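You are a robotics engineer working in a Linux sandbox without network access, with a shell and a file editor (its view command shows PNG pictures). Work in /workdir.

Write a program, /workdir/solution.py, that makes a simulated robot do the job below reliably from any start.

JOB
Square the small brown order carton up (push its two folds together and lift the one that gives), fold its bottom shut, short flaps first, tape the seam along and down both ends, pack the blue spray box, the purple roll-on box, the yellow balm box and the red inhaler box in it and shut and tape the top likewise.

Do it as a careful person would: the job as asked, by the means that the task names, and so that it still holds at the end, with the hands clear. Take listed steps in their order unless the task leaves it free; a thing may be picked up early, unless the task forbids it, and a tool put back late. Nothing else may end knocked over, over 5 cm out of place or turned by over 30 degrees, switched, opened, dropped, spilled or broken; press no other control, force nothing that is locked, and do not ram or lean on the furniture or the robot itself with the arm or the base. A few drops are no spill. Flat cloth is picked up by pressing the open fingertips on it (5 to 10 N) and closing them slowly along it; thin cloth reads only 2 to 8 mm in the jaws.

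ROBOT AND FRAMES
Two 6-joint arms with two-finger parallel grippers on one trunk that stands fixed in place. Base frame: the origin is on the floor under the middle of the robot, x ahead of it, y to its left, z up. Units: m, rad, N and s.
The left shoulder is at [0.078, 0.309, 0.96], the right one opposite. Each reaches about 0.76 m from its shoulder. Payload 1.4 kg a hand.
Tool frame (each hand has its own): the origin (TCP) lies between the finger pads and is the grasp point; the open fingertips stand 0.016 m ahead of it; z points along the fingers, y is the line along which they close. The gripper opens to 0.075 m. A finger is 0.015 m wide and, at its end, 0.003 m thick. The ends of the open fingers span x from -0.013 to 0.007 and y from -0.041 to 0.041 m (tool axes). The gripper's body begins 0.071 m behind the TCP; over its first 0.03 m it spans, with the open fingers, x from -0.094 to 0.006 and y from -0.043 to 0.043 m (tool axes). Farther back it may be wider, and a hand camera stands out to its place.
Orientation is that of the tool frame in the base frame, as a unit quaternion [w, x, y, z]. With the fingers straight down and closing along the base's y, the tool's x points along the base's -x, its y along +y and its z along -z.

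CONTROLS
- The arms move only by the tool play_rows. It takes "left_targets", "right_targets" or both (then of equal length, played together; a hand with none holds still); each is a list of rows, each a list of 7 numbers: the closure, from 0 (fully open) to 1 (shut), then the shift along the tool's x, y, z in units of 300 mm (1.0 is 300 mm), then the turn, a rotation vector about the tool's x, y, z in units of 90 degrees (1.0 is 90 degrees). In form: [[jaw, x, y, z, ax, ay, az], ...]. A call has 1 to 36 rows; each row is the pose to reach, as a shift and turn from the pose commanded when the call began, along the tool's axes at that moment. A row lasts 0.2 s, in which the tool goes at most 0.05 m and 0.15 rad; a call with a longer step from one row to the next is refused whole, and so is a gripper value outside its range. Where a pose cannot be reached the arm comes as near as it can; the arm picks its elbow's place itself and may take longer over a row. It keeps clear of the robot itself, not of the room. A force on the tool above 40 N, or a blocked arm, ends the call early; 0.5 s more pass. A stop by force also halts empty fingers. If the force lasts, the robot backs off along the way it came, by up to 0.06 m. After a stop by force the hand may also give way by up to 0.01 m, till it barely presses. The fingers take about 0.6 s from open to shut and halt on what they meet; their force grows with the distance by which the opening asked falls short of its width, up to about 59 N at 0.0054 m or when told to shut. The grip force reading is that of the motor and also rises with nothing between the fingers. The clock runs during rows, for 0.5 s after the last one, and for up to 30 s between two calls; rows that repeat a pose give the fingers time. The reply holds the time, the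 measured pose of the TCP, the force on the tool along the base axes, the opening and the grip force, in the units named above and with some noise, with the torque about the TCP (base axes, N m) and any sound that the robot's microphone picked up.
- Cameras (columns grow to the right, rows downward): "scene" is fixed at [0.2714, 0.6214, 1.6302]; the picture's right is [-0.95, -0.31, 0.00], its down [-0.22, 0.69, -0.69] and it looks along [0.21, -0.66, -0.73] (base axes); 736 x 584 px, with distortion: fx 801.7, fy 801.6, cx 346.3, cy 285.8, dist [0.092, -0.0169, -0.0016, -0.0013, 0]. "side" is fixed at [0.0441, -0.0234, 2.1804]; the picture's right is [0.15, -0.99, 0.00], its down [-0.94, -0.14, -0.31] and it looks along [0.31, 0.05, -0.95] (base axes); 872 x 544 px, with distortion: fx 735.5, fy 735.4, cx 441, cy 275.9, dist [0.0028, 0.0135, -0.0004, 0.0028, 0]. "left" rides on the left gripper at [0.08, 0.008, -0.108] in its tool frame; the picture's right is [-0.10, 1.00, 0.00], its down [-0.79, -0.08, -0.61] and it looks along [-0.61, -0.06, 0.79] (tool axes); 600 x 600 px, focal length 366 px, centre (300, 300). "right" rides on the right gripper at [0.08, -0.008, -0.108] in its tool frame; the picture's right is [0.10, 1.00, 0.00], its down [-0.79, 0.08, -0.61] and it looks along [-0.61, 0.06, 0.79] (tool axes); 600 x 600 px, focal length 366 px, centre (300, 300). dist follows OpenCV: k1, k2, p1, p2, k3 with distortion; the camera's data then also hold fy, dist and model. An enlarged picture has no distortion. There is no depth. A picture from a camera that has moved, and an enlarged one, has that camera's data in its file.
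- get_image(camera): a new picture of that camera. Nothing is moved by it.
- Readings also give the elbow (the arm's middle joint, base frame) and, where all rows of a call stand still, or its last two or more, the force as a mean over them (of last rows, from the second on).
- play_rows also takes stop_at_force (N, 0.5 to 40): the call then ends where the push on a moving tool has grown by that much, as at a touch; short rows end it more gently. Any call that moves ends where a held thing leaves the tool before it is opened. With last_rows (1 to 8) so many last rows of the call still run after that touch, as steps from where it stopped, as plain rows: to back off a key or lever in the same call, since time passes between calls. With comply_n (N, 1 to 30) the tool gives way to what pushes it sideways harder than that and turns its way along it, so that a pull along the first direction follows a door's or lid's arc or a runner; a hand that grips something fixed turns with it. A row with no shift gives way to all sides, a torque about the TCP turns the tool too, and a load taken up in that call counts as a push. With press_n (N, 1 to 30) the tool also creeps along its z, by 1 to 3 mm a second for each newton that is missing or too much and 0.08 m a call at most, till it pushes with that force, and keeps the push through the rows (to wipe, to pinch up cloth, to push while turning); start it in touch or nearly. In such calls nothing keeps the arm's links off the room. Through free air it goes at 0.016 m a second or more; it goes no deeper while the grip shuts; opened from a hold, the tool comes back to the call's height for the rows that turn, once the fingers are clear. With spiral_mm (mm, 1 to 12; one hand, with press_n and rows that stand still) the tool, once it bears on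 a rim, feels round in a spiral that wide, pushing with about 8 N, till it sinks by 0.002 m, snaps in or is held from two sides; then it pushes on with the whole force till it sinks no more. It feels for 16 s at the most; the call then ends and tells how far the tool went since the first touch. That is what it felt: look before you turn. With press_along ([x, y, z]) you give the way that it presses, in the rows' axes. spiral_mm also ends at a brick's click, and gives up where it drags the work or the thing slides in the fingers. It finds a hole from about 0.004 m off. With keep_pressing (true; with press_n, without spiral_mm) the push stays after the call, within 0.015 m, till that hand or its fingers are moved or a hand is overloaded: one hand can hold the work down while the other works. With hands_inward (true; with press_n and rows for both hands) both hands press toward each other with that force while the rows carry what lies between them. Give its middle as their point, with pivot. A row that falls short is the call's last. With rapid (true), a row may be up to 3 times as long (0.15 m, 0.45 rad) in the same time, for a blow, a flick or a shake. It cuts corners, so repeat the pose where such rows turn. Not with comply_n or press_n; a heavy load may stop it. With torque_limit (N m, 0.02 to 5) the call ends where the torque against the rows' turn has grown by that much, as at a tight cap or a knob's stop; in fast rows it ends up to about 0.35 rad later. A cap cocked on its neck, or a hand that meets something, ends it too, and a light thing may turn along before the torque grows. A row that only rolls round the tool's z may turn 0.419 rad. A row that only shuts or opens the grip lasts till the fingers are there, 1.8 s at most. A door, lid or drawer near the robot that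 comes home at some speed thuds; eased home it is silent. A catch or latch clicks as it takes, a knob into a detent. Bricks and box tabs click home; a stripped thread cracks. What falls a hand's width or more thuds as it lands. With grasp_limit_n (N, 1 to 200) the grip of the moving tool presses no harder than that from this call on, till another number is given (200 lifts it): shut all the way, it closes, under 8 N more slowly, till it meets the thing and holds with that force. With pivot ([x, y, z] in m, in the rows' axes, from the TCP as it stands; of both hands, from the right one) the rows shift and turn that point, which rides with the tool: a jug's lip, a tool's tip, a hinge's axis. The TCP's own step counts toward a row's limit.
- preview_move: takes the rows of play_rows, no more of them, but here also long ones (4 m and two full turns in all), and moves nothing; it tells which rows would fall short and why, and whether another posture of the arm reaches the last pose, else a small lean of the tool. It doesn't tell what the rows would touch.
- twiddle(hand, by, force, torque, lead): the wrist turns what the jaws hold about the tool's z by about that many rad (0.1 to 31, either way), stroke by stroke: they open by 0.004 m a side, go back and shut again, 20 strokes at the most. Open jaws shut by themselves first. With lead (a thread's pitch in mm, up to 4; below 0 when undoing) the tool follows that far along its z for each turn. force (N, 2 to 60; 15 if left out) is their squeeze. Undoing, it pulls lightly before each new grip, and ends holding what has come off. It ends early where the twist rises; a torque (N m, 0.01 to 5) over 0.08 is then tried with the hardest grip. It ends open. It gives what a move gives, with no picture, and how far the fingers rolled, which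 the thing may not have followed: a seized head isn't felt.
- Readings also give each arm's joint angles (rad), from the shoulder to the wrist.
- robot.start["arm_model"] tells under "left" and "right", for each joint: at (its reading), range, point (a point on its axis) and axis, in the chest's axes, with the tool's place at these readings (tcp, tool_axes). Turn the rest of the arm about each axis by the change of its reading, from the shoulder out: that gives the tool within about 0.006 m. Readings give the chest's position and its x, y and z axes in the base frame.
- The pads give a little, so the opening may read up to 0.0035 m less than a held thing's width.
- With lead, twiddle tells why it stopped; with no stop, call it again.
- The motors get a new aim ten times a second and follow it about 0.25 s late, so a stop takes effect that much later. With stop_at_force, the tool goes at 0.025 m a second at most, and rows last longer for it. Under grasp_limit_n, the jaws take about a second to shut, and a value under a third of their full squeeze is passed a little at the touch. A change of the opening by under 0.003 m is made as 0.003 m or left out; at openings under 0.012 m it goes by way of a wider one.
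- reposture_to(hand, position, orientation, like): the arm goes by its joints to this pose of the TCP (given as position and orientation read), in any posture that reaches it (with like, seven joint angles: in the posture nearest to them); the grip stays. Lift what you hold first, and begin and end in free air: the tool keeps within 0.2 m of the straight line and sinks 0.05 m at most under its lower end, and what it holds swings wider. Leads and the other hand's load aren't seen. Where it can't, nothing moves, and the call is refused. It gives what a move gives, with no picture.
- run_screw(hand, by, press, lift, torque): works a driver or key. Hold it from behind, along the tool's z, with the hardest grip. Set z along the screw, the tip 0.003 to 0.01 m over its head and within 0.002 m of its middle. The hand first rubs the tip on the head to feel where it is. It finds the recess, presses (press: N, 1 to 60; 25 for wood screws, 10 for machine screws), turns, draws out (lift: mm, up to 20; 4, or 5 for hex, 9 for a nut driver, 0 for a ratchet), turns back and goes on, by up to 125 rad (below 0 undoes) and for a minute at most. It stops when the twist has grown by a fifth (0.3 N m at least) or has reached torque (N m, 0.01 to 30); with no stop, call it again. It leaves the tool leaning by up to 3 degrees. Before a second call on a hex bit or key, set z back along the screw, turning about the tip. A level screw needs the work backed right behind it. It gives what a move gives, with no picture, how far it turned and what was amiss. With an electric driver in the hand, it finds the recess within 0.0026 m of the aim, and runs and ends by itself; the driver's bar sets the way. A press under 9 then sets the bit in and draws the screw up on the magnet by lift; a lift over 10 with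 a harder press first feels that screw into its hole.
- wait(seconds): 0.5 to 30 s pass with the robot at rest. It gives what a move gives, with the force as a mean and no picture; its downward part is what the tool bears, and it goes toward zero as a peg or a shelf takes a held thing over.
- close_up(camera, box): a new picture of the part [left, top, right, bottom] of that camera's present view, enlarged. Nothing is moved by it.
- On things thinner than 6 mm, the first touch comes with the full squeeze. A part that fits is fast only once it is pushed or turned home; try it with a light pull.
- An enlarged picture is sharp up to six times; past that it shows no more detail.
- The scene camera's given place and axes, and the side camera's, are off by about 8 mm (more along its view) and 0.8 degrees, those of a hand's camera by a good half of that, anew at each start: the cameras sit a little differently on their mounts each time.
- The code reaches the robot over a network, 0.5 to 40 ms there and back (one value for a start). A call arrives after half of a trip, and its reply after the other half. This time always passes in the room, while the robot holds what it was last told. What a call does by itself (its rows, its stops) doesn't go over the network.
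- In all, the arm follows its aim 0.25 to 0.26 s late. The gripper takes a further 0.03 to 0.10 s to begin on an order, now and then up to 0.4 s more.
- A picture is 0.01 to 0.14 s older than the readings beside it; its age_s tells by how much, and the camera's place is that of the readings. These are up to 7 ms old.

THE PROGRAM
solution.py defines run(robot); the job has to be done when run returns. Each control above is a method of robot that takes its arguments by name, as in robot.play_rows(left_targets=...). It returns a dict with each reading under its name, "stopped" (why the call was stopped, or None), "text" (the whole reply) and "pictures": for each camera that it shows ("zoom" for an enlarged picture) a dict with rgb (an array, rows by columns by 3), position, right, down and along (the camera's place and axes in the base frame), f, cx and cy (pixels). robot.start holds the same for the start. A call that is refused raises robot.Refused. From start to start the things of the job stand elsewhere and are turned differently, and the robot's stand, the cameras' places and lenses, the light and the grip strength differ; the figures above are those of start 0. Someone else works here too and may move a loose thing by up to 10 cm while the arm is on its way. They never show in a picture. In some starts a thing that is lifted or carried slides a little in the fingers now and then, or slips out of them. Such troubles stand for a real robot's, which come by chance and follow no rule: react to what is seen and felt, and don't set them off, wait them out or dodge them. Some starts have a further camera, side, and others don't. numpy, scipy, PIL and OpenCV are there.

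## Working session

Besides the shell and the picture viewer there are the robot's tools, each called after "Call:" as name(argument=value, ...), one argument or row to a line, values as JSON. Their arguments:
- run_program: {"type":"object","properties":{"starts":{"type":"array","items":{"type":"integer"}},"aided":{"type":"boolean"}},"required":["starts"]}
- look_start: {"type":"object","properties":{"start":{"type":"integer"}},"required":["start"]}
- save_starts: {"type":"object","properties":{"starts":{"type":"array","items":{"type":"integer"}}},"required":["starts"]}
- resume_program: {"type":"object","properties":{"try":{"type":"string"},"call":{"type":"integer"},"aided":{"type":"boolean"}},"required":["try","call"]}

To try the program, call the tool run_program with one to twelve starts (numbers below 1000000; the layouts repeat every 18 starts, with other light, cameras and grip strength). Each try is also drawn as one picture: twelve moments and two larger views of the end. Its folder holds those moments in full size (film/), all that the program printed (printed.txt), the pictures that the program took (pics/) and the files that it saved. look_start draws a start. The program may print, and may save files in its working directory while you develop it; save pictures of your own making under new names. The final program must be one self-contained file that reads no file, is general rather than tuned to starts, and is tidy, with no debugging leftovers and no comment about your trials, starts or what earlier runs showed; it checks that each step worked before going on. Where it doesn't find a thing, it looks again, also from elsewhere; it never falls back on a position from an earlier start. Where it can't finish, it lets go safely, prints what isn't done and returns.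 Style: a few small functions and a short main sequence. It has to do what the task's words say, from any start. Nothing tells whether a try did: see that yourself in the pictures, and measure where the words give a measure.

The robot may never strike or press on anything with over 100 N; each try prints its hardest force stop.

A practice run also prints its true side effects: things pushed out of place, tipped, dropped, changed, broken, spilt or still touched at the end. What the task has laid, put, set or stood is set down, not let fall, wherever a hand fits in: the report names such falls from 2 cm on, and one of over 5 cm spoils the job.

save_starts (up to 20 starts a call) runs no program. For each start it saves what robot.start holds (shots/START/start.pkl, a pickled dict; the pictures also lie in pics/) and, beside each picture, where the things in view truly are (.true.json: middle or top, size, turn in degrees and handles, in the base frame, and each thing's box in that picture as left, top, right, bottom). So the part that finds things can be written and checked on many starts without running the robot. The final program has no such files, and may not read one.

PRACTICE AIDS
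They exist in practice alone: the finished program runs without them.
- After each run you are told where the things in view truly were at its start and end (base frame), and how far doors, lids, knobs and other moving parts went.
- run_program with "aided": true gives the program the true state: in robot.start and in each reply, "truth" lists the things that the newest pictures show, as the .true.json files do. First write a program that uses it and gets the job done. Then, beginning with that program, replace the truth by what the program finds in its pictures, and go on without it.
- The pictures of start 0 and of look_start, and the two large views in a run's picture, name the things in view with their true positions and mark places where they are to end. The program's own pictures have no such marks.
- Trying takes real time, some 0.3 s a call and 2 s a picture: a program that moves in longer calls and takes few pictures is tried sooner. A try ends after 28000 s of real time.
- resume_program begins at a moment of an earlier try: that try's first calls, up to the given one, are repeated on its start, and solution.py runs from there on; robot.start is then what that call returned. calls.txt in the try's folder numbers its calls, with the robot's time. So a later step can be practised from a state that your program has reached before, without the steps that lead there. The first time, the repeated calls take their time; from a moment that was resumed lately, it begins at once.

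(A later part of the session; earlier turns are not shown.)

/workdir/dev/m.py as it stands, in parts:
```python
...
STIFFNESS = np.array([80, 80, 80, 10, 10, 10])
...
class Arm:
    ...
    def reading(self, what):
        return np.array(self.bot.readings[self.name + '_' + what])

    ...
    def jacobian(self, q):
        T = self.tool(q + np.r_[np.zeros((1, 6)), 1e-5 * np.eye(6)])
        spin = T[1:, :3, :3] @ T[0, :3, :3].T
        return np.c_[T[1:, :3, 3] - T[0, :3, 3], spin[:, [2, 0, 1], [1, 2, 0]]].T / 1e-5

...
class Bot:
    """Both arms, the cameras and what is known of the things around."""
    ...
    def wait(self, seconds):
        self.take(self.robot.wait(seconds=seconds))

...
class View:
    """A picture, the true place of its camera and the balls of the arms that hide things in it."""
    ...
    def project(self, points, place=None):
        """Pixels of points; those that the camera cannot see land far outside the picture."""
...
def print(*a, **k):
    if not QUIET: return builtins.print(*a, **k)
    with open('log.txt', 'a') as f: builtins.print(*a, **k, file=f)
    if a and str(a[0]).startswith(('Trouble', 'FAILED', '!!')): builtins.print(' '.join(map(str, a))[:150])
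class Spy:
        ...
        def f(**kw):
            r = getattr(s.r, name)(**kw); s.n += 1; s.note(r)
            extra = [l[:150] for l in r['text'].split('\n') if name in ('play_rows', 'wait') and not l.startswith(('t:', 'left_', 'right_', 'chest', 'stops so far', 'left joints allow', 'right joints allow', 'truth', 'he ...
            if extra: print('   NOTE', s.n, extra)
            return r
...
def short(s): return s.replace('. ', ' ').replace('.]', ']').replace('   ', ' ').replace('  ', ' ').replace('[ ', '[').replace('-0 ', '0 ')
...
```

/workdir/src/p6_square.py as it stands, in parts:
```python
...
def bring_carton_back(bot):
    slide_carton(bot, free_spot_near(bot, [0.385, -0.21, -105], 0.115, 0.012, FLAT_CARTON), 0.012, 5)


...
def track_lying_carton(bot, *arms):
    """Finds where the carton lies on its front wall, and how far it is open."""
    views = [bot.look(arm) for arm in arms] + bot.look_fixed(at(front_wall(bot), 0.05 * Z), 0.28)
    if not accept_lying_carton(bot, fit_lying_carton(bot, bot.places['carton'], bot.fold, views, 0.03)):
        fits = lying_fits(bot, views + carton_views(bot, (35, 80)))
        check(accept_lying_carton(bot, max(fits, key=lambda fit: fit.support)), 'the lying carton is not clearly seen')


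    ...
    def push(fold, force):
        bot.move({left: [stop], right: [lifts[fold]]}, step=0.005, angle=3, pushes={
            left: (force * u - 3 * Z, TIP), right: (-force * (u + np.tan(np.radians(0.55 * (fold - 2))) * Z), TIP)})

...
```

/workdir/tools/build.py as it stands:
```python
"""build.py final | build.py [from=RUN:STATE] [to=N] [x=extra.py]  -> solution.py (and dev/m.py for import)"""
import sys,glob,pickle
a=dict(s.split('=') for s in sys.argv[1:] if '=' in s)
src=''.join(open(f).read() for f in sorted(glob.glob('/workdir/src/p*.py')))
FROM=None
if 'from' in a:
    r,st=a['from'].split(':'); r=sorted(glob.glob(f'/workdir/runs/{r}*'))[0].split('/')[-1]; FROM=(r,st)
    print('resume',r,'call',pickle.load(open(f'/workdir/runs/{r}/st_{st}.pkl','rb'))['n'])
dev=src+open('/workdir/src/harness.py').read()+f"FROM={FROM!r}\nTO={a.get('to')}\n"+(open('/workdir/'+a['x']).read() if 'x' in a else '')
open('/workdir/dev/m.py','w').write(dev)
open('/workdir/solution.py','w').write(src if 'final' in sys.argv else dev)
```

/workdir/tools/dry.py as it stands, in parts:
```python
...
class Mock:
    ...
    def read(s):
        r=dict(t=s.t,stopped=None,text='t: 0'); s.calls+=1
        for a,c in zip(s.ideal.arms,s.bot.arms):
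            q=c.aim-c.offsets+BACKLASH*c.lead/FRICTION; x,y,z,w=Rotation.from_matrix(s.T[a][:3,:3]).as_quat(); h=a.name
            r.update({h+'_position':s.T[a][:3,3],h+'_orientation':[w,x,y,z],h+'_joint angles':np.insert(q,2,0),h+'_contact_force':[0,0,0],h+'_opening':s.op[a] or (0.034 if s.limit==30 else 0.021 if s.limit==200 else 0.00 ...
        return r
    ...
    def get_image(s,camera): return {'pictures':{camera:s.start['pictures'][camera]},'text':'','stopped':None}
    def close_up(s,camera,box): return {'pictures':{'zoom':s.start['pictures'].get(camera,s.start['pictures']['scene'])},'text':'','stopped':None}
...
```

View /workdir/v/a.png

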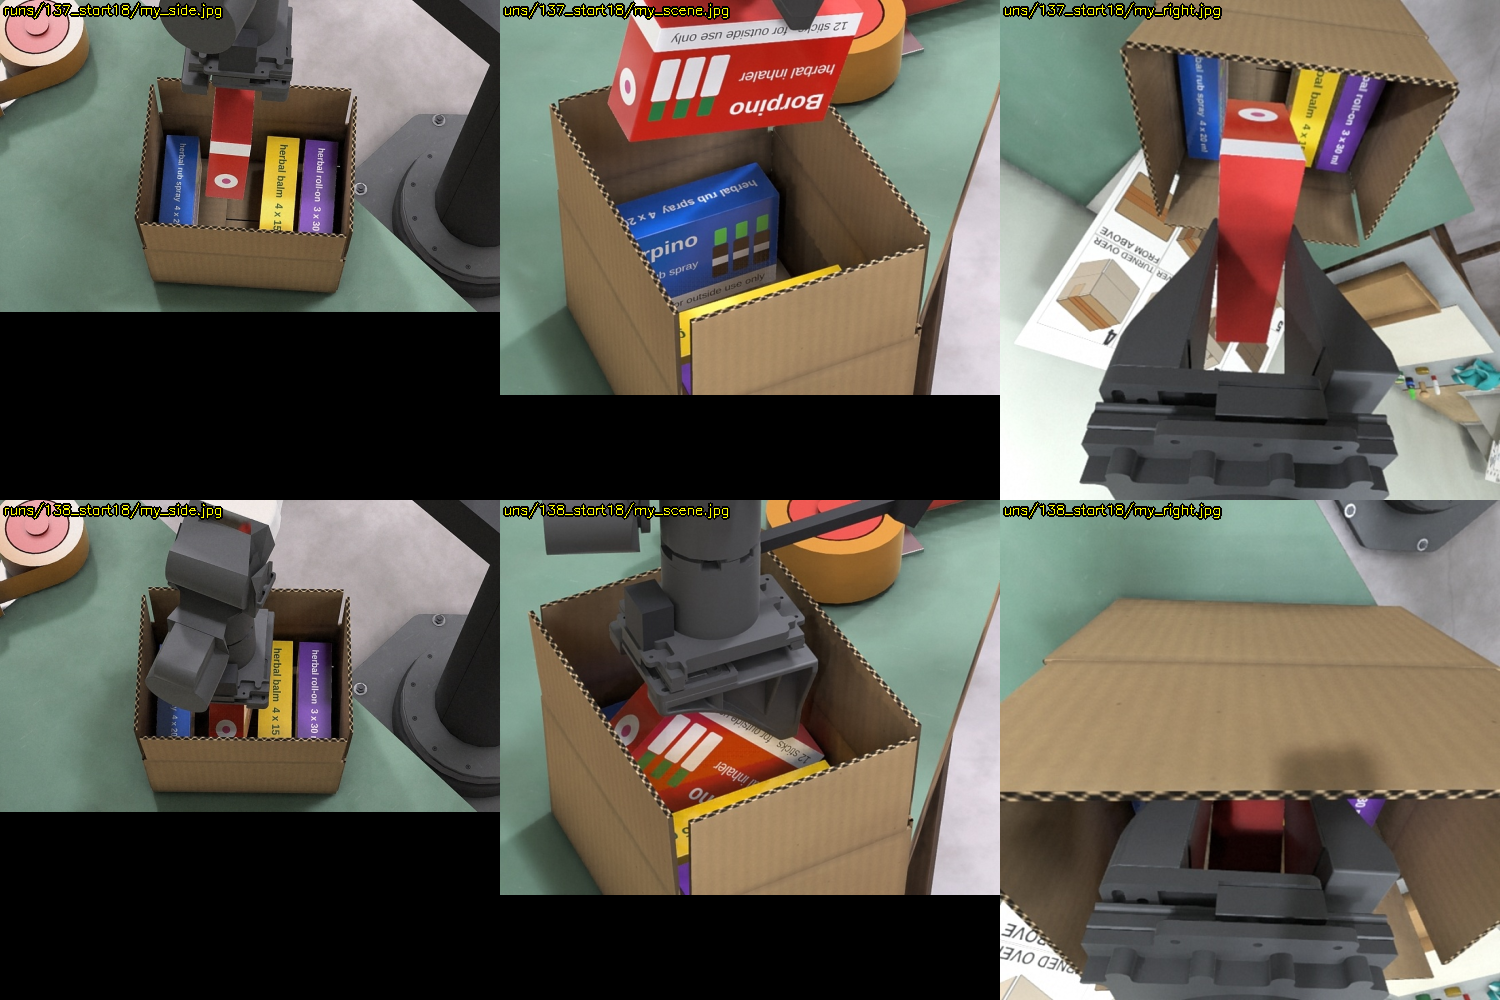

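```bash
cd /workdir; grep -n "BOX_LOAD" src/*.py | head -3; cat src/p9_main.py; sed -n '/^def push_folds/,/^def square_carton/p' src/p6_square.py
```

```text
src/p5_boxes.py:272:BOX_LOAD = np.array(list(itertools.product((-0.05, -0.017, 0.017, 0.05), [0], (0.018, 0.041, 0.064), [0.02]))), BOX[2] / 2 * Z, 1.2
src/p5_boxes.py:311:    arm.bear(grip, *BOX_LOAD)
src/p8b_pack.py:100:    right.bear(gauge(right, blocks((pose(BOX[2] / 2 * Z), BOX)), (colour, 'white')), *BOX_LOAD)


# ---------------------------------------------------------------------------- trouble

def withdraw(arm):
    """Takes a hand back, or up if it holds something, till it is clear of everything."""
    path = [arm.goal]
    for _ in range(8):
        path.append(arm.raised(path[-1], 0.025) if arm.held else arm.raised(backed(path[-1], 0.025), 0.005))
    q, room = arm.solve(path)
    gaps = np.where(np.minimum.accumulate(room) > -0.03, np.minimum(arm.clearance(q), 0.015), -1)
    gaps[:7] -= 0.001 * np.arange(6, -1, -1) * (arm.held == 'gun')    # far enough for the tape to tear off
    if gaps[2] > -0.9 and arm.clearance(q[0]) < 0.03:
        arm.move(*path[1:gaps[2:].argmax() + 3], step=0.012)


def free_hands(bot):
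    """Lets go of the carton, sets down what is carried and brings both hands to rest."""
    if not bot.lying:    # its flaps may spring up
        bot.obstacles['carton'] = block_on_table(bot.places['carton'], (LONG + 0.02, WIDE + 0.02, stand_height(bot) + LEGS))
    for arm in bot.right, bot.left:
        arm.press(0 * Z)
        if not arm.held or arm.reading('opening') < 0.015:
            let_go(arm, min(arm.reading('opening') + 0.015, OPEN))
        withdraw(arm)
    for arm in sorted(bot.arms, key=lambda arm: bool(arm.held)):
        if arm.held == 'gun':
            lay_gun_down(bot, bot.places['gun'])
        elif arm.held:
            set_box_down(bot, arm, bot.places[arm.held], 0.048)
        rest(arm)


def take_stock(bot):
    """Looks at all things anew."""
    find_carton(bot)
    track_gun(bot)
    if bot.upright and not bot.lying:
        bot.packed += seen_inside(bot, [colour for colour in unpacked(bot) if colour not in bot.obstacles])
    for colour in unpacked(bot):
        track_box(bot, colour)


def attempt(bot, step, tries=5):
    """Whether a step could be done; after any trouble it is begun again from what is seen then."""
    for count in range(tries):
        try:
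            if count:
                free_hands(bot)
            if count and 'unknown' not in bot.obstacles:
                take_stock(bot)
            step(bot)
            return True
        except Exception as trouble:
            print('Trouble:', trouble)
    return False


# ---------------------------------------------------------------------------- the job

STEPS = [('get its bearings', calibrate), ('find the things', survey), ('slide the carton aside', shift_carton_aside),
         ('stand the boxes aside', store_boxes), ('square the carton', square_carton), ('stand it up', stand_up),
         ('shut and tape its bottom', shut_and_tape), ('turn it over', turn_over), ('pack the boxes', pack_boxes),
         ('shut and tape its top', shut_and_tape), ('put the tape gun back', return_gun)]


def run(robot):
    bot = Bot(robot)
    undone = [name for name, _ in itertools.dropwhile(lambda step: attempt(bot, step[1]), STEPS)]
    attempt(bot, free_hands, 2)
    if undone and 'home' in bot.places:
        attempt(bot, return_gun, 2)
    print('The robot did not: ' + '; '.join(undone) if undone else 'The carton is packed and taped shut.')
def push_folds(bot, height):
    """Pushes the folds together and lifts the right one, whose fingertip starts at height."""
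    (left, right), front, folds = bot.arms, front_wall(bot), (2, 10, 20, 30, 45, 60)
    u, lifts = front[:3, 0], fold_tool(right, front, [right_fold(fold) for fold in folds], (30, 22), (15, -15, 30, -30))
    stop = back_left_fold(bot)
    level = feel_table(right, shifted(lifts[0], -right_fold(2)[2] * Z), u)
    lifts = {fold: shifted(T, ((level - lifts[0])[2, 3] + height) * Z) for fold, T in zip(folds, lifts)}
    right.press(0 * Z, shifted(lifts[2], 0.015 * u), shifted(lifts[2], 0.008 * u), step=0.003)
    right.settle(tolerance=0.0007)

    def push(fold, force):
        bot.move({left: [stop], right: [lifts[fold]]}, step=0.005, angle=3, pushes={
            left: (force * u - 3 * Z, TIP), right: (-force * (u + np.tan(np.radians(0.55 * (fold - 2))) * Z), TIP)})

    for fold, force in ((2, 3), (2, 8), (2, 13), (2, 18), (10, 19), (20, 17), (30, 13)):
        push(fold, force)
    gives = np.linalg.norm(at(right.place, TIP) - at(left.place, TIP)) < LONG + WIDE - 0.002
    for fold, force in ((45, 9), (60, 7), (45, 3)) if gives else ((20, 13), (10, 13), (2, 8)):
        push(fold, force)
    away = {left: shifted(stop, -0.04 * u + 0.003 * Z), right: shifted(right.goal, 0.06 * u)}
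    bot.move({arm: [T, arm.raised(T, 0.06)] for arm, T in away.items()}, step=0.012,
             pushes={arm: (0 * Z, TIP) for arm in bot.arms})
    put_lying_carton(bot, lying_spot(front, 25 if gives else 2), 25 if gives else 2)


def overfold(bot, seconds):
    """Takes the walls far past square and holds them there, since their creases spring back.

    The right fingers straddle the right fold. Past square they press it down, and the left
    hand gets out of the way.
    """
    (left, right), front, opening = bot.arms, front_wall(bot), 0.02
    folds = [bot.fold] + [fold for fold in (40, 55, 70, 85) if fold > bot.fold + 5] + [100, 112, 124, 135]
    points = [right_fold(fold) - 0.018 * X + (CARD + np.interp(fold, (60, 90), (0.004, 0))) * Z for fold in folds]
    upper_tip = TIP + opening / 2 * Y
    path = fold_tool(right, front, points, (30, 38, 22), (0, 15, -15), upper_tip, opening)
    u, stop = front[:3, 0], back_left_fold(bot)
    right.travel(shifted(path[0], 0.02 * u + 0.03 * Z), opening)
    right.move(shifted(path[0], 0.01 * u + 0.002 * Z), step=0.008)
    right.settle()
    for fold, T in zip(folds, path):
        inward, down = np.interp(fold, (85, 100, 112), (4, 3, 2)), np.interp(fold, (70, 100, 112, 135), (0, 9, 8, 2))
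        backing = (stop, inward * u - 3 * Z) if fold < 105 else (shifted(stop, -0.002 * (fold - 85) * u + 0.006 * Z), 0 * Z)
        bot.move({left: [backing[0]], right: [T]}, step=0.006,
                 pushes={left: (backing[1], TIP), right: (-inward * u - down * Z, upper_tip)})
    left.move(left.raised(shifted(left.goal, -0.04 * u), 0.08))
    for _ in range(seconds // 10):
        bot.wait(10)
    right.press(0 * Z, *path[-2:-5:-1], point=upper_tip, step=0.01)
    right.move(right.raised(shifted(path[-4], 0.05 * u), 0.04), step=0.012)
    put_lying_carton(bot, lying_spot(front, 85), 85)


def square_carton(bot):
```

```bash
cd /workdir && sed -n '/^def fold_tool/,/^def push_folds/p;/^def square_carton/,$p' src/p6_square.py; sed -n '/^def feel_table/,/^def [a-z_]*(.*:$/p' src/p5_boxes.py | head -40; for r in 136_start25 136_start23; do sed -n '/== 4/,/== 5/p' runs/$r/log.txt | cut -c1-330 | head -16; done
```

```text
def fold_tool(arm, front, points, leans, spins, offset=TIP, opening=0, touch=()):
    """Poses that bring the fingertips to points, leaning away from the carton."""
    choices = list(itertools.product(leans, spins, (0, 12, 22, 32) if arm.side > 0 else (12, 22)))
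    options = [[front @ tip_at(point, turn(Z, spin) @ turn(Y, lean) @ facing(90, 90 - tilt), offset) for point in points]
               for lean, spin, tilt in choices]
    costs = [1e-4 * (abs(lean - leans[0]) + abs(spin) + tilt) for lean, spin, tilt in choices]
    return arm.choose(options, costs, ignore=('carton', 'table'), opening=opening,
                      touch=joined([arm.bot.obstacles['table'], *touch]))


def feel_table(arm, T, outward):
    """Brings the fingertips down on the table a little outward of T; gives T at the height felt."""
    beside = shifted(T, 0.015 * outward)
    arm.travel(arm.raised(shifted(beside, 0.01 * outward), 0.035), 0)
    arm.move(shifted(beside, 0.012 * Z))
    arm.settle()
    arm.press(-3 * Z, shifted(beside, -0.002 * Z), step=0.003)
    return shifted(T, (arm.place - T)[2, 3] * Z)


def back_left_fold(bot):
    """The left fingertips become a stop for the left fold."""
    front = front_wall(bot)
    leaning = lying_carton(lying_spot(front, 103), 103)
    stop = fold_tool(bot.left, front, [-LONG / 2 * X], (-52, -47), (15, -15, 30, -30), touch=[leaning])[0]
    stop = feel_table(bot.left, stop, -front[:3, 0])
    bot.left.press(-2 * Z, shifted(stop, -0.006 * front[:3, 0]), step=0.003)
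    return stop


def push_folds(bot, height):
def square_carton(bot):
    heights, times = [0.008, 0.0095, 0.007, 0.011], [20, 40, 80, 120, 120]
    while bot.fold < 87 and heights and times:
        if bot.fold < 10:
            bring_carton_back(bot)
            push_folds(bot, heights.pop(0))
        else:
            overfold(bot, times.pop(0))
        bot.wait(2)
        track_lying_carton(bot, *bot.arms)
    check(82 < bot.fold < 98, 'the carton does not stay square')

== 4 stand the boxes aside: call 373 t=575 real 148 cpu 13
   NOTE 409 ['stopped in row 3 (left hand): the force on the tool passed its limit at 40 N (the readings are from after the stop); the commanded pose is now the mea']
!! call 411 square_carton:1808 push_folds:1765 push:1761 send:496 take:506
Trouble: a move ended early: stopped in row 3 (left hand): the force on the tool passed its limit at 40 N (the readings are from after the stop); the commanded pose is now the measured one
  430 found carton [   0.359   -0.228 -103.182] lying fold 2 [0. 0. 0. 0.] T [0.372, -0.15, 0.742] yaw -103.0 tilt 0 
  431 gun at [ 0.451 -0.575 10.086] err [ 2. -4.  0.] (0.92, 82, 0.6, 0.6, 0.1) (0.92, 82, 0.6, 0.6, 0.1)
   NOTE 477 ['stopped in row 4 (left hand): the force on the tool passed its limit at 40 N (the readings are from after the stop); the commanded pose is now the mea']
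!! call 479 square_carton:1808 push_folds:1765 push:1761 send:496 take:506
Trouble: a move ended early: stopped in row 4 (left hand): the force on the tool passed its limit at 40 N (the readings are from after the stop); the commanded pose is now the measured one
  498 found carton [   0.36    -0.229 -102.78 ] lying fold 2 [0. 0. 0. 0.] T [0.372, -0.153, 0.742] yaw -102.0 tilt 0 
  499 gun at [ 0.451 -0.575 10.177] err [ 2. -4.  0.] (0.92, 83, 0.6, 0.6, 0.1) (0.92, 83, 0.6, 0.6, 0.1)
  568 lying: fold 2.2 (true 2.0) err [ 5. -4. -1.] at [   0.36    -0.234 -101.773]
   NOTE 605 ['stopped in row 4 (left hand): the force on the tool passed its limit at 40 N (the readings are from after the stop); the commanded pose is now the mea']
!! call 607 square_carton:1808 push_folds:1765 push:1761 send:496 take:506
Trouble: a move ended early: stopped in row 4 (left hand): the force on the tool passed its limit at 40 N (the readings are from after the stop); the commanded pose is now the measured one
FAILED at call 607 run:2694 Trouble('gave up')
== 4 stand the boxes aside: call 289 t=494 real 161 cpu 10
  349 lying: fold 2.1 (true 2.0) err [-7. -1.  0.] at [  0.347  -0.236 -98.832]
   NOTE 386 ['stopped in row 4 (left hand): the force on the tool passed its limit at 40 N (the readings are from after the stop); the commanded pose is now the mea']
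!! call 388 square_carton:1808 push_folds:1765 push:1761 send:496 take:506
Trouble: a move ended early: stopped in row 4 (left hand): the force on the tool passed its limit at 40 N (the readings are from after the stop); the commanded pose is now the measured one
  407 found carton [   0.356   -0.228 -101.134] lying fold 2 [0. 0. 0. 0.] T [0.379, -0.154, 0.742] yaw -102.0 tilt 0 
  411 gun at [ 0.445 -0.522 10.966] err [-4. -1.  1.] (0.58, 142, 0.8, 0.8, 0.2) (0.71, 175, 0.7, 0.7, 0.2)
  463 lying: fold 21.6 (true 21.6) err [-8. -1.  0.] at [   0.362   -0.205 -102.544]
  492 lying: fold 93.0 (true 92.8) err [-7. -0.  0.] at [   0.384   -0.127 -102.953]
== 5 square the carton: call 492 t=850 real 163 cpu 20
```

```bash
cd /workdir && sed -n 36,290p src/p2_arm.py
```

```text
def gap_between_arms(*arms):
    """Given their balls; the robot keeps its links farther apart than its hands."""
    return gap_to_balls(*(balls + np.outer(np.arange(balls.shape[-2]) < 16, [0, 0, 0, 0.015]) for balls in arms))


def tip_at(point, R, offset=TIP):
    """The tool pose that puts the fingertips, or another point of the tool, at point."""
    return pose(point - R @ offset, R)


def backed(T, distance):
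    return T @ pose(-distance * Z)


def meeting_point(inward):
    """The point of the shut fingertips that meets a surface, given the way into it in the tool's axes."""
    return np.array([-0.001, 0, 0.016]) + [0.007, 0.003, 0] * np.clip(5 * inward, -1, 1)


def takes_hold(inward):
    """Whether the fingers' ends meet that surface; their edges and backs would slide on it."""
    roots = np.array([[x, y, -0.05] for x in (0.006, -0.094) for y in (-0.024, 0.024)]) - meeting_point(inward)
    return (roots @ inward).max() < -0.018 and 0.9 * inward[0] + 0.45 * abs(inward[1]) - inward[2] < -0.15


def hinge(axis, angle, offset):
    T = np.zeros(np.shape(angle) + (4, 4))
    i, j = (axis + 1) % 3, (axis + 2) % 3
    T[..., axis, axis] = T[..., 3, 3] = 1
    T[..., i, i] = T[..., j, j] = np.cos(angle)
    T[..., j, i], T[..., i, j] = np.sin(angle), -np.sin(angle)
    T[..., :3, 3] = offset
    return T


class Arm:
    """An arm's geometry, calibration and present orders. Joints and poses are the true ones."""

    def __init__(self, bot, name):
        self.bot, self.name = bot, name
        self.side = 1 if name == 'right' else -1
        self.shoulder = np.array([0.06, -0.3 * self.side, 0.96])
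        self.opening, self.cargo, self.offsets = OPEN, np.zeros((0, 4)), np.zeros(6)
        self.weight, self.held = (np.zeros(3), TIP), None
        self.restart()
        self.lens = inverse(self.command) @ View(bot.readings['pictures'][name]).stated
        self.calibrate(np.zeros(18))

    def calibrate(self, errors):
        """Errors of the six joints, of the arm's foot and of the camera's mount."""
        self.aim, self.offsets = self.aim + errors[:6] - self.offsets, errors[:6]
        self.foot, self.mount = self.fixtures(errors)

    def fixtures(self, errors):
        return nudged(pose(self.shoulder), errors[6:12]) @ pose(-self.shoulder), nudged(self.lens, errors[12:])

    @property
    def stated(self):
        w, x, y, z = self.reading('orientation')
        return pose(self.reading('position'), Rotation.from_quat([x, y, z, w]).as_matrix())

    def restart(self):
        """Takes the place where the arm is as the one it was told."""
        self.lead, self.trim, self.push = np.zeros(6), np.zeros(6), (np.zeros(3), TIP)
        self.command, self.aim = self.stated, self.joints

    def confirm(self):
        """Tells the robot outright to be where it is, since rows only say how to go on from the last one."""
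        position, orientation, like = (self.reading(what).tolist() for what in ('position', 'orientation', 'joint angles'))
        self.command = self.stated
        with contextlib.suppress(self.bot.robot.Refused):
            self.bot.readings = self.bot.robot.reposture_to(hand=self.name, position=position, orientation=orientation, like=like)

    def reading(self, what):
        return np.array(self.bot.readings[self.name + '_' + what])

    @property
    def encoders(self):
        return np.delete(self.reading('joint angles'), 2) - BACKLASH * self.lead / FRICTION

    @property
    def joints(self):
        return self.encoders + self.offsets

    @property
    def place(self):
        return self.tool(self.joints)

    @property
    def other(self):
        return self.bot.left if self.side > 0 else self.bot.right

    @property
    def busy(self):
        return self.push[0].any() or self.weight[0].any()

    @property
    def goal(self):
        return self.tool(self.aim)

    def links(self, q):
        q = np.moveaxis(np.asarray(q), -1, 0)
        upper = hinge(2, self.side * q[0], self.shoulder) @ hinge(1, q[1], 0.02 * X)
        fore = upper @ hinge(1, q[2] - np.pi / 2, UPPER_ARM * Z)
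        wrist = fore @ hinge(1, q[3], FOREARM)
        flange = wrist @ hinge(2, self.side * (np.pi / 2 - q[4]), WRIST * X)
        return upper, fore, wrist, flange, flange @ hinge(0, self.side * q[5], 0) @ FLANGE_TO_TOOL

    def tool(self, q):
        return self.foot @ self.links(q)[-1]

    def solve(self, T):
        """The joints for one pose or many, and how far they are from their limits."""
        F = inverse(self.foot) @ np.asarray(T) @ inverse(FLANGE_TO_TOOL)
        x, y, z = np.moveaxis(F[..., :3, 3] - self.shoulder, -1, 0)
        azimuth = np.arctan2(y, x)
        M = hinge(2, -azimuth, 0) @ F
        pitch, roll = np.arctan2(-M[..., 2, 0], M[..., 0, 0]), np.arctan2(-M[..., 1, 2], M[..., 1, 1])
        out, up = np.hypot(x, y) - 0.02 - WRIST * np.cos(pitch), z + WRIST * np.sin(pitch)
        a, b, span = UPPER_ARM, np.linalg.norm(FOREARM), np.hypot(out, up)
        bend = np.arccos(np.clip((span ** 2 - a * a - b * b) / (2 * a * b), -1, 1))
        lift = np.arctan2(out, up) - np.arctan2(b * np.sin(bend), a + b * np.cos(bend))
        elbow = bend + np.arctan2(FOREARM[2], FOREARM[0])
        q = np.stack([self.side * azimuth, lift, elbow, wrap(pitch - lift - elbow + np.pi / 2, 2 * np.pi),
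                      np.pi / 2 - self.side * np.arcsin(np.clip(M[..., 1, 0], -1, 1)), self.side * roll], -1)
        room = np.minimum(q - self.offsets - JOINT_LOW, JOINT_HIGH - q + self.offsets).min(-1)
        return q, np.minimum(room, (a + b - span - 0.003) * 10)

    def jacobian(self, q):
        T = self.tool(q + np.r_[np.zeros((1, 6)), 1e-5 * np.eye(6)])
        spin = T[1:, :3, :3] @ T[0, :3, :3].T
        return np.c_[T[1:, :3, 3] - T[0, :3, 3], spin[:, [2, 0, 1], [1, 2, 0]]].T / 1e-5

    def balls(self, q, opening=None):
        hand = np.r_[hand_balls(self.opening if opening is None else opening), self.cargo]
        parts = [np.concatenate([local[:, :3] @ F[..., :3, :3].swapaxes(-1, -2) + F[..., None, :3, 3],
                                 np.broadcast_to(local[:, 3:], F.shape[:-2] + (len(local), 1))], -1)
                 for local, F in zip(LINK_BALLS + (hand,), self.foot @ np.array(self.links(q)))]
        return np.concatenate(parts, -2)

    def clearance(self, q, ignore=(), opening=None, alone=False, touch=None):
        """The gap to the nearest thing not named in ignore; the fingers' ends may meet the shape touch."""
        balls = self.balls(q, opening)
        shapes = [shape for name, shape in self.bot.obstacles.items() if name not in ignore]
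        gap = gap_to_shape(balls, joined(shapes + [TRUNK]))
        upper_arm = np.stack([balls[..., 0, :] + k * (balls[..., 1, :] - balls[..., 0, :]) for k in range(-2, 3)], -2)
        gap = np.minimum(gap, gap_to_balls(balls[..., 16:, :], upper_arm) - 0.025)
        if touch is not None:
            gap = np.minimum(gap, gap_to_shape(balls[..., balls.reshape(-1, *balls.shape[-2:])[0, :, 3] > 0.009, :], touch))
        return gap if alone else np.minimum(gap, gap_between_arms(balls, self.other.balls(self.other.joints)))

    def rate(self, options, alone=True, **how):
        """For each series of poses its least gap, or a tenth of its joints' room; 0.02 is plenty."""
        q, room = self.solve(options)
        scores = np.minimum(room.min(1) / 10, 0.02)
        good = np.flatnonzero(scores > 0)
        for part in np.array_split(good, len(good) // 100 + 1) if len(good) else ():
            scores[part] = np.minimum(scores[part], self.clearance(q[part], alone=alone, **how).min(1))
        return scores

    def choose(self, options, costs=0, **how):
        """The series of poses that has enough room and costs least."""
        options = np.array(options)
        scores = self.rate(options, **how)
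        best = (np.minimum(scores, 0.012) - costs - (scores < 0)).argmax()
        check(scores[best] >= 0, 'the %s arm has no room for its work' % self.name)
        return options[best]

    def raised(self, T, height, about=np.zeros(3)):
        """T lifted, and leaned outward about a point of the tool as far as the wrist needs it."""
        T = shifted(T, height * Z)
        axis = np.cross(T[:3, 3] - self.shoulder, Z)
        options = np.array([turned(T, axis, angle, at(T, about)) for angle in range(0, 45, 2)])
        return options[np.minimum(self.solve(options)[1], 0.06).argmax()]

    def order(self, q):
        """The pose to command for the joints q, with friction and loads allowed for."""
        self.lead = np.clip(self.lead + 4 * (q - self.aim), -FRICTION, FRICTION)
        self.aim, R, J = q, self.tool(q)[:3, :3], self.jacobian(q)
        wrench = sum(np.r_[force, np.cross(R @ point, force)] for force, point in (self.weight, self.push))
        strain = self.trim + J.T @ wrench / STIFFNESS
        # an order that lies too far beyond the hand for its force would count as a blocked arm
        strain /= max(1, (np.linalg.norm(J[:3] @ strain) - 0.0033 * np.linalg.norm(wrench[:3])) / 0.052)
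        told = q - self.offsets + self.lead * (1 + BACKLASH / FRICTION) - DROOP + strain
        told[2] = max(told[2], 0.32)
        return self.links(np.clip(told, JOINT_LOW + 0.005, JOINT_HIGH - 0.005))[-1]

    def tethered(self, T):
        """An order drawn in so far that the arm does not count as blocked if it stays where it is."""
        gap = (T - self.stated)[:3, 3]
        return shifted(T, -unit(gap) * max(0, np.linalg.norm(gap) - 0.058 - 0.003 * np.linalg.norm(self.push[0] + self.weight[0])))

    def correct(self, ignore=()):
        """Adds what the arm is short of its goal to its orders, except along the ways that it pushes."""
        J = self.jacobian(self.aim)
        miss = J @ (self.aim - self.joints)
        swing = np.cross(miss[3:], self.goal[:3, :3] @ self.push[1])
        for direction in ignore:
            miss[:3] -= ((miss[:3] + swing) @ direction) * direction
        short = np.linalg.solve(J, miss)
        short[np.abs(short) < 0.002] = 0
        back = short * self.lead < 0
        self.trim += np.where(back, 0.4, 0.8) * short
        self.trim *= min(1, 0.05 / max(np.linalg.norm(J[:3] @ self.trim), 1e-9))
        self.lead = np.where(back, np.sign(short) * FRICTION * 0.8, self.lead)
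        return np.linalg.norm(miss[:3] + swing)

    def move(self, *poses, **how):
        self.bot.move({self: poses}, **how)

    def move_by(self, shift, **how):
        self.move(shifted(self.goal, shift), **how)

    def settle(self, **how):
        self.bot.settle(self, **how)

    def press(self, force, *poses, point=TIP, **how):
        """Builds up a push on point of the tool, while it goes through the poses."""
        self.bot.move({self: poses}, pushes={self: (force, point)}, **how)

    def bear(self, grip, balls, middle, weight):
        """Takes on a load; grip is the tool's pose in the frame in which its balls and middle are given."""
        self.grip, self.cargo = grip, np.c_[at(inverse(grip), balls[:, :3]), balls[:, 3]]
        self.weight = (weight * Z, at(inverse(grip), middle))

    def set_jaws(self, opening, **how):
        self.opening = opening
        self.bot.send({self: [self.command]}, **how)

    def travel(self, T, opening=None):
        """Goes to T by a way round all known things."""
        goal, room = self.solve(T)
        check(room > -0.01, 'the %s arm cannot reach a pose' % self.name)
        if not self.other.busy and gap_between_arms(self.balls(goal, opening), self.other.balls(self.other.joints)) < -0.003:
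            rest(self.other)
        self.opening = self.opening if opening is None else opening
        self.trim, self.push = np.zeros(6), (np.zeros(3), TIP)
        orders = []
        for q in route(self.clearance, self.aim, goal):
            count = int(np.abs(q - self.aim).max() / 0.1) + 1
            orders += [self.order(step) for step in np.linspace(self.aim, q, count + 1)[1:]]
        self.bot.send({self: orders})


def route(clearance, start, goal):
    """Waypoints in joint space from start to goal, by way of up to two random postures."""
    ends = np.array([start, goal])
    tight = clearance(ends) - 0.003

    def free(a, b, margin=0.025, slack=0):
        q = np.linspace(a, b, int(np.abs(b - a).max() / 0.04) + 2)
        needed = (tight + 0.06 * np.maximum(np.abs(q[:, None] - ends).max(-1) - slack, 0)).min(-1)
        return (clearance(q) > np.minimum(needed, margin)).all()
```

```bash
cd /workdir && cat > x/f.py <<'EOF'
_mv = Bot.move
def _mv2(bot, *a, **k):
    try: _mv(bot, *a, **k)
    finally:
        st = [f.name for f in traceback.extract_stack()]
        if 'push_folds' in st and bot.left.push[0].any():
            out = []
            for x in bot.arms:
                A = np.linalg.inv(x.jacobian(x.aim).T)
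                out.append('%s F%s %.0f push%s lead%s trim%s off%s' % (x.name[0], x.reading('contact_force').round(0), np.linalg.norm(x.reading('contact_force')), x.push[0].round(0), (A @ (x.lead * STIFFNESS))[:3].round(0), (A @ (x.trim * STIFFNESS))[:3].round(0), ((x.place - x.goal)[:3, 3] * 1000).round(0)))
            print(short(str(bot.robot.n) + ' ' + ' | '.join(out)))
Bot.move = _mv2
_pf = push_folds
def push_folds(bot, h):
    try: _pf(bot, h)
    finally: print('q', bot.left.aim.round(2), bot.right.aim.round(2))
def extra(bot):
    bring_carton_back(bot); push_folds(bot, 0.008); bot.wait(2); track_lying_carton(bot, *bot.arms)
EOF
cp runs/136_start25/st_4.pkl runs/136_start25/st_s4.pkl; python3 tools/build.py from=136_start25:s4 x=x/f.py; sed -n '/^def bring_carton_back/,/^def [a-z_]*(.*:$/p' src/p6_square.py
```

```text
resume 136_start25 call 373
def bring_carton_back(bot):
    slide_carton(bot, free_spot_near(bot, [0.385, -0.21, -105], 0.115, 0.012, FLAT_CARTON), 0.012, 5)


def front_wall(bot):
```

Call:
resume_program(
  try="136_start25",
  call=373,
  aided=true,
)

```text
start 25: the program ran to its end; ended at 633 s after 39 calls; force stops 1, the hardest at 40 N; side effects: none; picture: runs/139_start25/film.png
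truly, at the start (base frame, m): small brown order carton middle [0.409, -0.214, 0.742], turned -117.0 degrees; blue spray box middle [0.337, 0.266, 0.757], turned -126.0 degrees; small brown order carton inside top [0.367, -0.192, 0.818], turned -117.0 degrees; purple roll-on box middle [0.43, 0.162, 0.757], turned -11.0 degrees; yellow balm box middle [0.491, 0.012, 0.757], turned -78.0 degrees; red inhaler box middle [0.409, 0.048, 0.781], turned -91.0 degrees; small brown order carton left bottom flap middle [0.343, -0.152, 0.748], turned to 0.0 degrees (shut 90.0, open 0.0); small brown order carton front bottom flap middle [0.328, -0.172, 0.742], turned to 0.0 degrees (shut 90.0, open 0.0); small brown order carton left wall middle [0.42, -0.192, 0.748], turned to 2.0 degrees (shut 90.0, open 0.0); small brown order carton back bottom flap middle [0.259, -0.305, 0.751], turned to 0.0 degrees (shut 90.0, open 0.0); small brown order carton back wall middle [0.34, -0.347, 0.751], turned to 178.0 degrees (shut 90.0, open 0.0); small brown order carton left top flap middle [0.498, -0.232, 0.748], turned to 0.0 degrees (shut 90.0, open 0.0); small brown order carton front top flap middle [0.49, -0.256, 0.742], turned to 0.0 degrees (shut 90.0, open 0.0); small brown order carton back top flap middle [0.421, -0.389, 0.751], turned to 0.0 degrees (shut 90.0, open 0.0); carton leaflet middle [0.644, 0.065, 0.873], turned -90.0 degrees
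truly, at the end (base frame, m): small brown order carton middle [0.377, -0.15, 0.742], turned -103.0 degrees; blue spray box middle [0.634, -0.233, 0.781], turned -180.0 degrees; small brown order carton inside top [0.331, -0.14, 0.818], turned -103.0 degrees; purple roll-on box middle [0.635, -0.305, 0.781], turned 180.0 degrees; yellow balm box middle [0.635, -0.375, 0.781], turned -180.0 degrees; red inhaler box middle [0.636, -0.448, 0.781], turned 180.0 degrees; small brown order carton right wall middle [0.339, -0.321, 0.744], turned to 2.0 degrees (shut 90.0, open 0.0); small brown order carton back wall middle [0.344, -0.296, 0.751], turned to 178.0 degrees (shut 90.0, open 0.0); small brown order carton left wall middle [0.382, -0.126, 0.748], turned to 2.0 degrees (shut 90.0, open 0.0); small brown order carton right bottom flap middle [0.253, -0.302, 0.744], turned to 0.0 degrees (shut 90.0, open 0.0); small brown order carton right top flap middle [0.424, -0.34, 0.744], turned to 0.0 degrees (shut 90.0, open 0.0); small brown order carton back bottom flap middle [0.255, -0.276, 0.751], turned to 0.0 degrees (shut 90.0, open 0.0); small brown order carton back top flap middle [0.433, -0.316, 0.751], turned to 0.0 degrees (shut 90.0, open 0.0); small brown order carton left top flap middle [0.468, -0.145, 0.748], turned to 0.0 degrees (shut 90.0, open 0.0); small brown order carton left bottom flap middle [0.297, -0.107, 0.748], turned to 0.0 degrees (shut 90.0, open 0.0); small brown order carton front top flap middle [0.466, -0.17, 0.742], turned to 0.1 degrees (shut 90.0, open 0.0)
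truly, parts that move: small brown order carton left bottom flap turns from 90 (shut) to 0 (open) degrees: 0 at the start, 0 to 0 on the way, 0 at the end; small brown order carton front bottom flap turns from 90 (shut) to 0 (open) degrees: 0 at the start, 0 to 0.2 on the way, 0.2 at the end; small brown order carton left wall turns from 90 (shut) to 0 (open) degrees: 2 at the start, 2 to 2 on the way, 2 at the end; small brown order carton back bottom flap turns from 90 (shut) to 0 (open) degrees: 0 at the start, 0 to 0 on the way, 0 at the end; small brown order carton back wall turns from 90 (shut) to 0 (open) degrees: 178 at the start, 178 to 178 on the way, 178 at the end; small brown order carton left top flap turns from 90 (shut) to 0 (open) degrees: 0 at the start, 0 to 0 on the way, 0 at the end; small brown order carton front top flap turns from 90 (shut) to 0 (open) degrees: 0 at the start, 0 to 0.1 on the way, 0.1 at the end; small brown order carton back top flap turns from 90 (shut) to 0 (open) degrees: 0 at the start, 0 to 0 on the way, 0 at the end
397 l F[-6 5 9] 12 push[0 0 -3] lead[11 -5 -6] trim[-1 0 -2] off[-2 2 2] | r F[-1 0 -3] 3 push[0 0 0] lead[0 0 6] trim[0 0 -0] off[2 0 1]
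398 l F[-6 8 9] 13 push[0 0 -2] lead[8 -5 -3] trim[-1 0 -2] off[0 10 0] | r F[0 1 -3] 3 push[0 0 0] lead[0 0 6] trim[0 0 -0] off[2 0 1]
400 l F[-5 8 7] 12 push[0 0 -2] lead[8 -5 -3] trim[-1 0 -2] off[0 8 1] | r F[1 -2 2] 3 push[0 0 0] lead[-2 4 -5] trim[0 0 0] off[-4 0 1]
404 l F[-5 6 7] 11 push[0 0 -2] lead[8 -5 -3] trim[-1 0 -2] off[1 7 1] | r F[-1 0 9] 9 push[0 0 -3] lead[-2 3 -5] trim[-1 2 0] off[1 1 2]
405 l F[-5 7 7] 11 push[0 0 -2] lead[8 -5 -3] trim[-1 0 -2] off[1 7 0] | r F[3 -4 -4] 6 push[0 0 0] lead[-9 9 4] trim[-1 2 0] off[-2 2 -3]
409 l F[-1 10 8] 13 push[-1 -3 -3] lead[10 -6 -6] trim[-1 0 -2] off[4 7 1] | r F[4 -3 -4] 6 push[1 3 -0] lead[-9 9 4] trim[-1 1 2] off[-1 13 5]
   NOTE 410 ['stopped in row 4 (left hand): the force on the tool passed its limit at 40 N (the readings are from after the stop); the commanded pose is now the mea']
q [ 0.48  1.    1.65 -0.08  0.71  0.44] [-0.49  0.75  1.88  0.84  1.04 -0.57]
FAILED at call 412 run:2697 extra:2846 push_folds:2843 push_folds:1765 push:1761 _mv2:2831 send:496 take:506 Trouble('a move ended early: stopped in row 4 (left hand): the force on the tool passed its limit at 40 N (the readings are from after the stop); the commanded pose is now the measured one')
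== state fail call 412 t=633
```

```bash
cd /workdir && python3 - <<'EOF'
s=open('x/f.py').read()
s=s.replace("def extra(bot):","""_tk = Bot.take
def _tk2(bot, reply, rows=1):
    if reply['stopped']:
        print(reply['text'][:900]); print('before', bot.left.reading('position'), bot.right.reading('position'), bot.left.command[:3, 3], bot.right.command[:3, 3])
        for cam in ('side', 'scene'):
            v = View(bot.robot.get_image(camera=cam)['pictures'][cam]); c = v.project(np.array([0.39, -0.02, 0.78])); h = np.array([110, 90])
            cv2.imwrite('my_%s.jpg' % cam, bot.robot.close_up(camera=cam, box=np.r_[c - h, c + h].astype(int).tolist())['pictures']['zoom']['rgb'][..., ::-1])
    _tk(bot, reply, rows)
Bot.take = _tk2
def extra(bot):""")
open('x/f.py','w').write(s)
EOF
python3 tools/build.py from=136_start25:s4 x=x/f.py
```

```text
resume 136_start25 call 373
```

Call:
resume_program(
  try="136_start25",
  call=373,
)

```text
start 25: the program ran to its end; ended at 658 s after 47 calls; force stops 0; side effects: none; picture: runs/140_start25/film.png
truly, at the start (base frame, m): small brown order carton middle [0.409, -0.214, 0.742], turned -117.0 degrees; blue spray box middle [0.337, 0.266, 0.757], turned -126.0 degrees; small brown order carton inside top [0.367, -0.192, 0.818], turned -117.0 degrees; purple roll-on box middle [0.43, 0.162, 0.757], turned -11.0 degrees; yellow balm box middle [0.491, 0.012, 0.757], turned -78.0 degrees; red inhaler box middle [0.409, 0.048, 0.781], turned -91.0 degrees; small brown order carton left bottom flap middle [0.343, -0.152, 0.748], turned to 0.0 degrees (shut 90.0, open 0.0); small brown order carton front bottom flap middle [0.328, -0.172, 0.742], turned to 0.0 degrees (shut 90.0,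 open 0.0); small brown order carton left wall middle [0.42, -0.192, 0.748], turned to 2.0 degrees (shut 90.0, open 0.0); small brown order carton back bottom flap middle [0.259, -0.305, 0.751], turned to 0.0 degrees (shut 90.0, open 0.0); small brown order carton back wall middle [0.34, -0.347, 0.751], turned to 178.0 degrees (shut 90.0, open 0.0); small brown order carton left top flap middle [0.498, -0.232, 0.748], turned to 0.0 degrees (shut 90.0, open 0.0); small brown order carton front top flap middle [0.49, -0.256, 0.742], turned to 0.0 degrees (shut 90.0, open 0.0); small brown order carton back top flap middle [0.421, -0.389, 0.751], turned to 0.0 degrees (shut 90.0, open 0.0); carton leaflet middle [0.644, 0.065, 0.873], turned -90.0 degrees
truly, at the end (base frame, m): small brown order carton middle [0.376, -0.135, 0.742], turned -102.0 degrees; blue spray box middle [0.634, -0.233, 0.781], turned -180.0 degrees; small brown order carton inside top [0.33, -0.125, 0.818], turned -102.0 degrees; purple roll-on box middle [0.635, -0.305, 0.781], turned 180.0 degrees; yellow balm box middle [0.635, -0.375, 0.781], turned -180.0 degrees; red inhaler box middle [0.636, -0.448, 0.781], turned 180.0 degrees; small brown order carton left wall middle [0.382, -0.104, 0.774], turned to 21.9 degrees (shut 90.0, open 0.0); small brown order carton left bottom flap middle [0.297, -0.086, 0.774], turned to 0.0 degrees (shut 90.0, open 0.0); small brown order carton left top flap middle [0.468, -0.122, 0.774], turned to 0.0 degrees (shut 90.0, open 0.0); small brown order carton back wall middle [0.348, -0.271, 0.802], turned to 158.1 degrees (shut 90.0, open 0.0); small brown order carton right wall middle [0.341, -0.302, 0.77], turned to 21.9 degrees (shut 90.0, open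 0.0); small brown order carton front bottom flap middle [0.286, -0.116, 0.742], turned to 0.5 degrees (shut 90.0, open 0.0); small brown order carton front top flap middle [0.465, -0.153, 0.742], turned to 0.3 degrees (shut 90.0, open 0.0); small brown order carton back bottom flap middle [0.258, -0.252, 0.802], turned to 0.0 degrees (shut 90.0, open 0.0); small brown order carton right bottom flap middle [0.256, -0.284, 0.77], turned to 0.0 degrees (shut 90.0, open 0.0); small brown order carton back top flap middle [0.437, -0.289, 0.802], turned to 0.0 degrees (shut 90.0, open 0.0)
truly, parts that move: small brown order carton left bottom flap turns from 90 (shut) to 0 (open) degrees: 0 at the start, 0 to 0 on the way, 0 at the end; small brown order carton front bottom flap turns from 90 (shut) to 0 (open) degrees: 0 at the start, 0 to 0.5 on the way, 0.5 at the end; small brown order carton left wall turns from 90 (shut) to 0 (open) degrees: 2 at the start, 2 to 65 on the way, 21.9 at the end; small brown order carton back bottom flap turns from 90 (shut) to 0 (open) degrees: 0 at the start, 0 to 0 on the way, 0 at the end; small brown order carton back wall turns from 90 (shut) to 0 (open) degrees: 178 at the start, 115 to 178 on the way, 158.1 at the end; small brown order carton left top flap turns from 90 (shut) to 0 (open) degrees: 0 at the start, 0 to 0 on the way, 0 at the end; small brown order carton front top flap turns from 90 (shut) to 0 (open) degrees: 0 at the start, 0 to 0.3 on the way, 0.3 at the end; small brown order carton back top flap turns from 90 (shut) to 0 (open) degrees: 0 at the start, 0 to 0 on the way, 0 at the end
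394 l F[-8 6 10] 14 push[0 0 -3] lead[10 -6 -6] trim[-1 0 -1] off[-3 3 3] | r F[0 -1 -3] 3 push[0 0 0] lead[0 0 6] trim[2 0 0] off[1 -1 2]
395 l F[-4 7 5] 10 push[0 0 -2] lead[7 -4 -1] trim[-1 0 -1] off[-2 10 -1] | r F[0 0 -2] 2 push[0 0 0] lead[0 0 6] trim[2 0 0] off[2 0 2]
397 l F[-4 7 5] 10 push[0 0 -2] lead[7 -4 -1] trim[-1 0 -1] off[-1 9 -0] | r F[1 -1 2] 3 push[0 0 0] lead[-2 4 -5] trim[0 0 0] off[-2 -1 1]
401 l F[-4 6 5] 9 push[0 0 -2] lead[7 -4 -1] trim[-1 0 -1] off[0 8 0] | r F[-1 1 7] 7 push[0 0 -3] lead[4 -2 -5] trim[-2 2 2] off[7 -4 2]
402 l F[-4 5 5] 8 push[0 0 -2] lead[7 -4 -1] trim[-1 0 -1] off[-1 7 -0] | r F[3 -3 -3] 5 push[0 0 0] lead[-9 9 4] trim[-2 2 2] off[0 0 -1]
406 l F[-4 9 7] 12 push[-1 -3 -3] lead[8 -5 -4] trim[-1 0 -1] off[4 8 1] | r F[3 -6 -3] 8 push[1 3 -0] lead[-8 8 3] trim[0 0 0] off[-2 7 1]
407 l F[-3 14 5] 15 push[-2 -8 -3] lead[8 -5 -4] trim[-1 0 -1] off[4 5 1] | r F[2 -12 -2] 12 push[2 8 -0] lead[-8 8 3] trim[0 0 0] off[0 7 1]
408 l F[-1 16 6] 17 push[-3 -13 -3] lead[8 -5 -4] trim[-1 0 -1] off[3 3 2] | r F[0 -15 -0] 15 push[3 13 -0] lead[-8 8 3] trim[0 0 0] off[0 8 1]
409 l F[-3 22 6] 23 push[-4 -17 -3] lead[8 -5 -4] trim[-1 0 -1] off[3 2 2] | r F[-1 -20 -1] 20 push[4 17 -0] lead[-8 8 3] trim[0 0 0] off[1 8 1]
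410 l F[-1 22 6] 23 push[-5 -18 -3] lead[8 -5 -4] trim[-1 0 -1] off[1 0 2] | r F[-4 -19 -2] 19 push[5 18 -1] lead[-2 4 5] trim[0 0 0] off[2 6 0]
411 l F[-3 18 5] 19 push[-4 -16 -3] lead[8 -5 -4] trim[-1 0 -1] off[0 -1 2] | r F[-4 -16 0] 16 push[4 16 -3] lead[3 0 5] trim[0 0 0] off[5 2 2]
412 l F[-2 16 6] 17 push[-3 -13 -3] lead[8 -5 -4] trim[-1 0 -1] off[0 -2 2] | r F[-3 -12 1] 12 push[3 13 -4] lead[3 0 6] trim[0 0 0] off[4 2 2]
413 l F[-2 13 7] 14 push[-2 -9 -3] lead[8 -5 -4] trim[-1 0 -1] off[1 -1 1] | r F[-3 -9 1] 9 push[2 9 -4] lead[2 1 6] trim[0 0 0] off[4 6 5]
414 l F[-3 11 6] 13 push[-2 -7 -3] lead[8 -5 -4] trim[-1 0 -1] off[1 0 1] | r F[-1 -4 0] 5 push[2 7 -4] lead[2 1 6] trim[0 0 0] off[3 7 2]
415 l F[-5 8 7] 12 push[-1 -3 -3] lead[8 -5 -4] trim[-1 0 -1] off[2 1 0] | r F[2 -4 5] 7 push[1 3 -1] lead[-2 -1 -6] trim[0 0 0] off[2 1 0]
q [0.39 0.82 1.68 0.19 0.68 0.29] [-0.55  0.46  1.61  1.39  1.15 -0.63]
  420 lying: fold 21.8 (true None) err [53. 82. -9.] at [   0.366   -0.207 -102.029]
```

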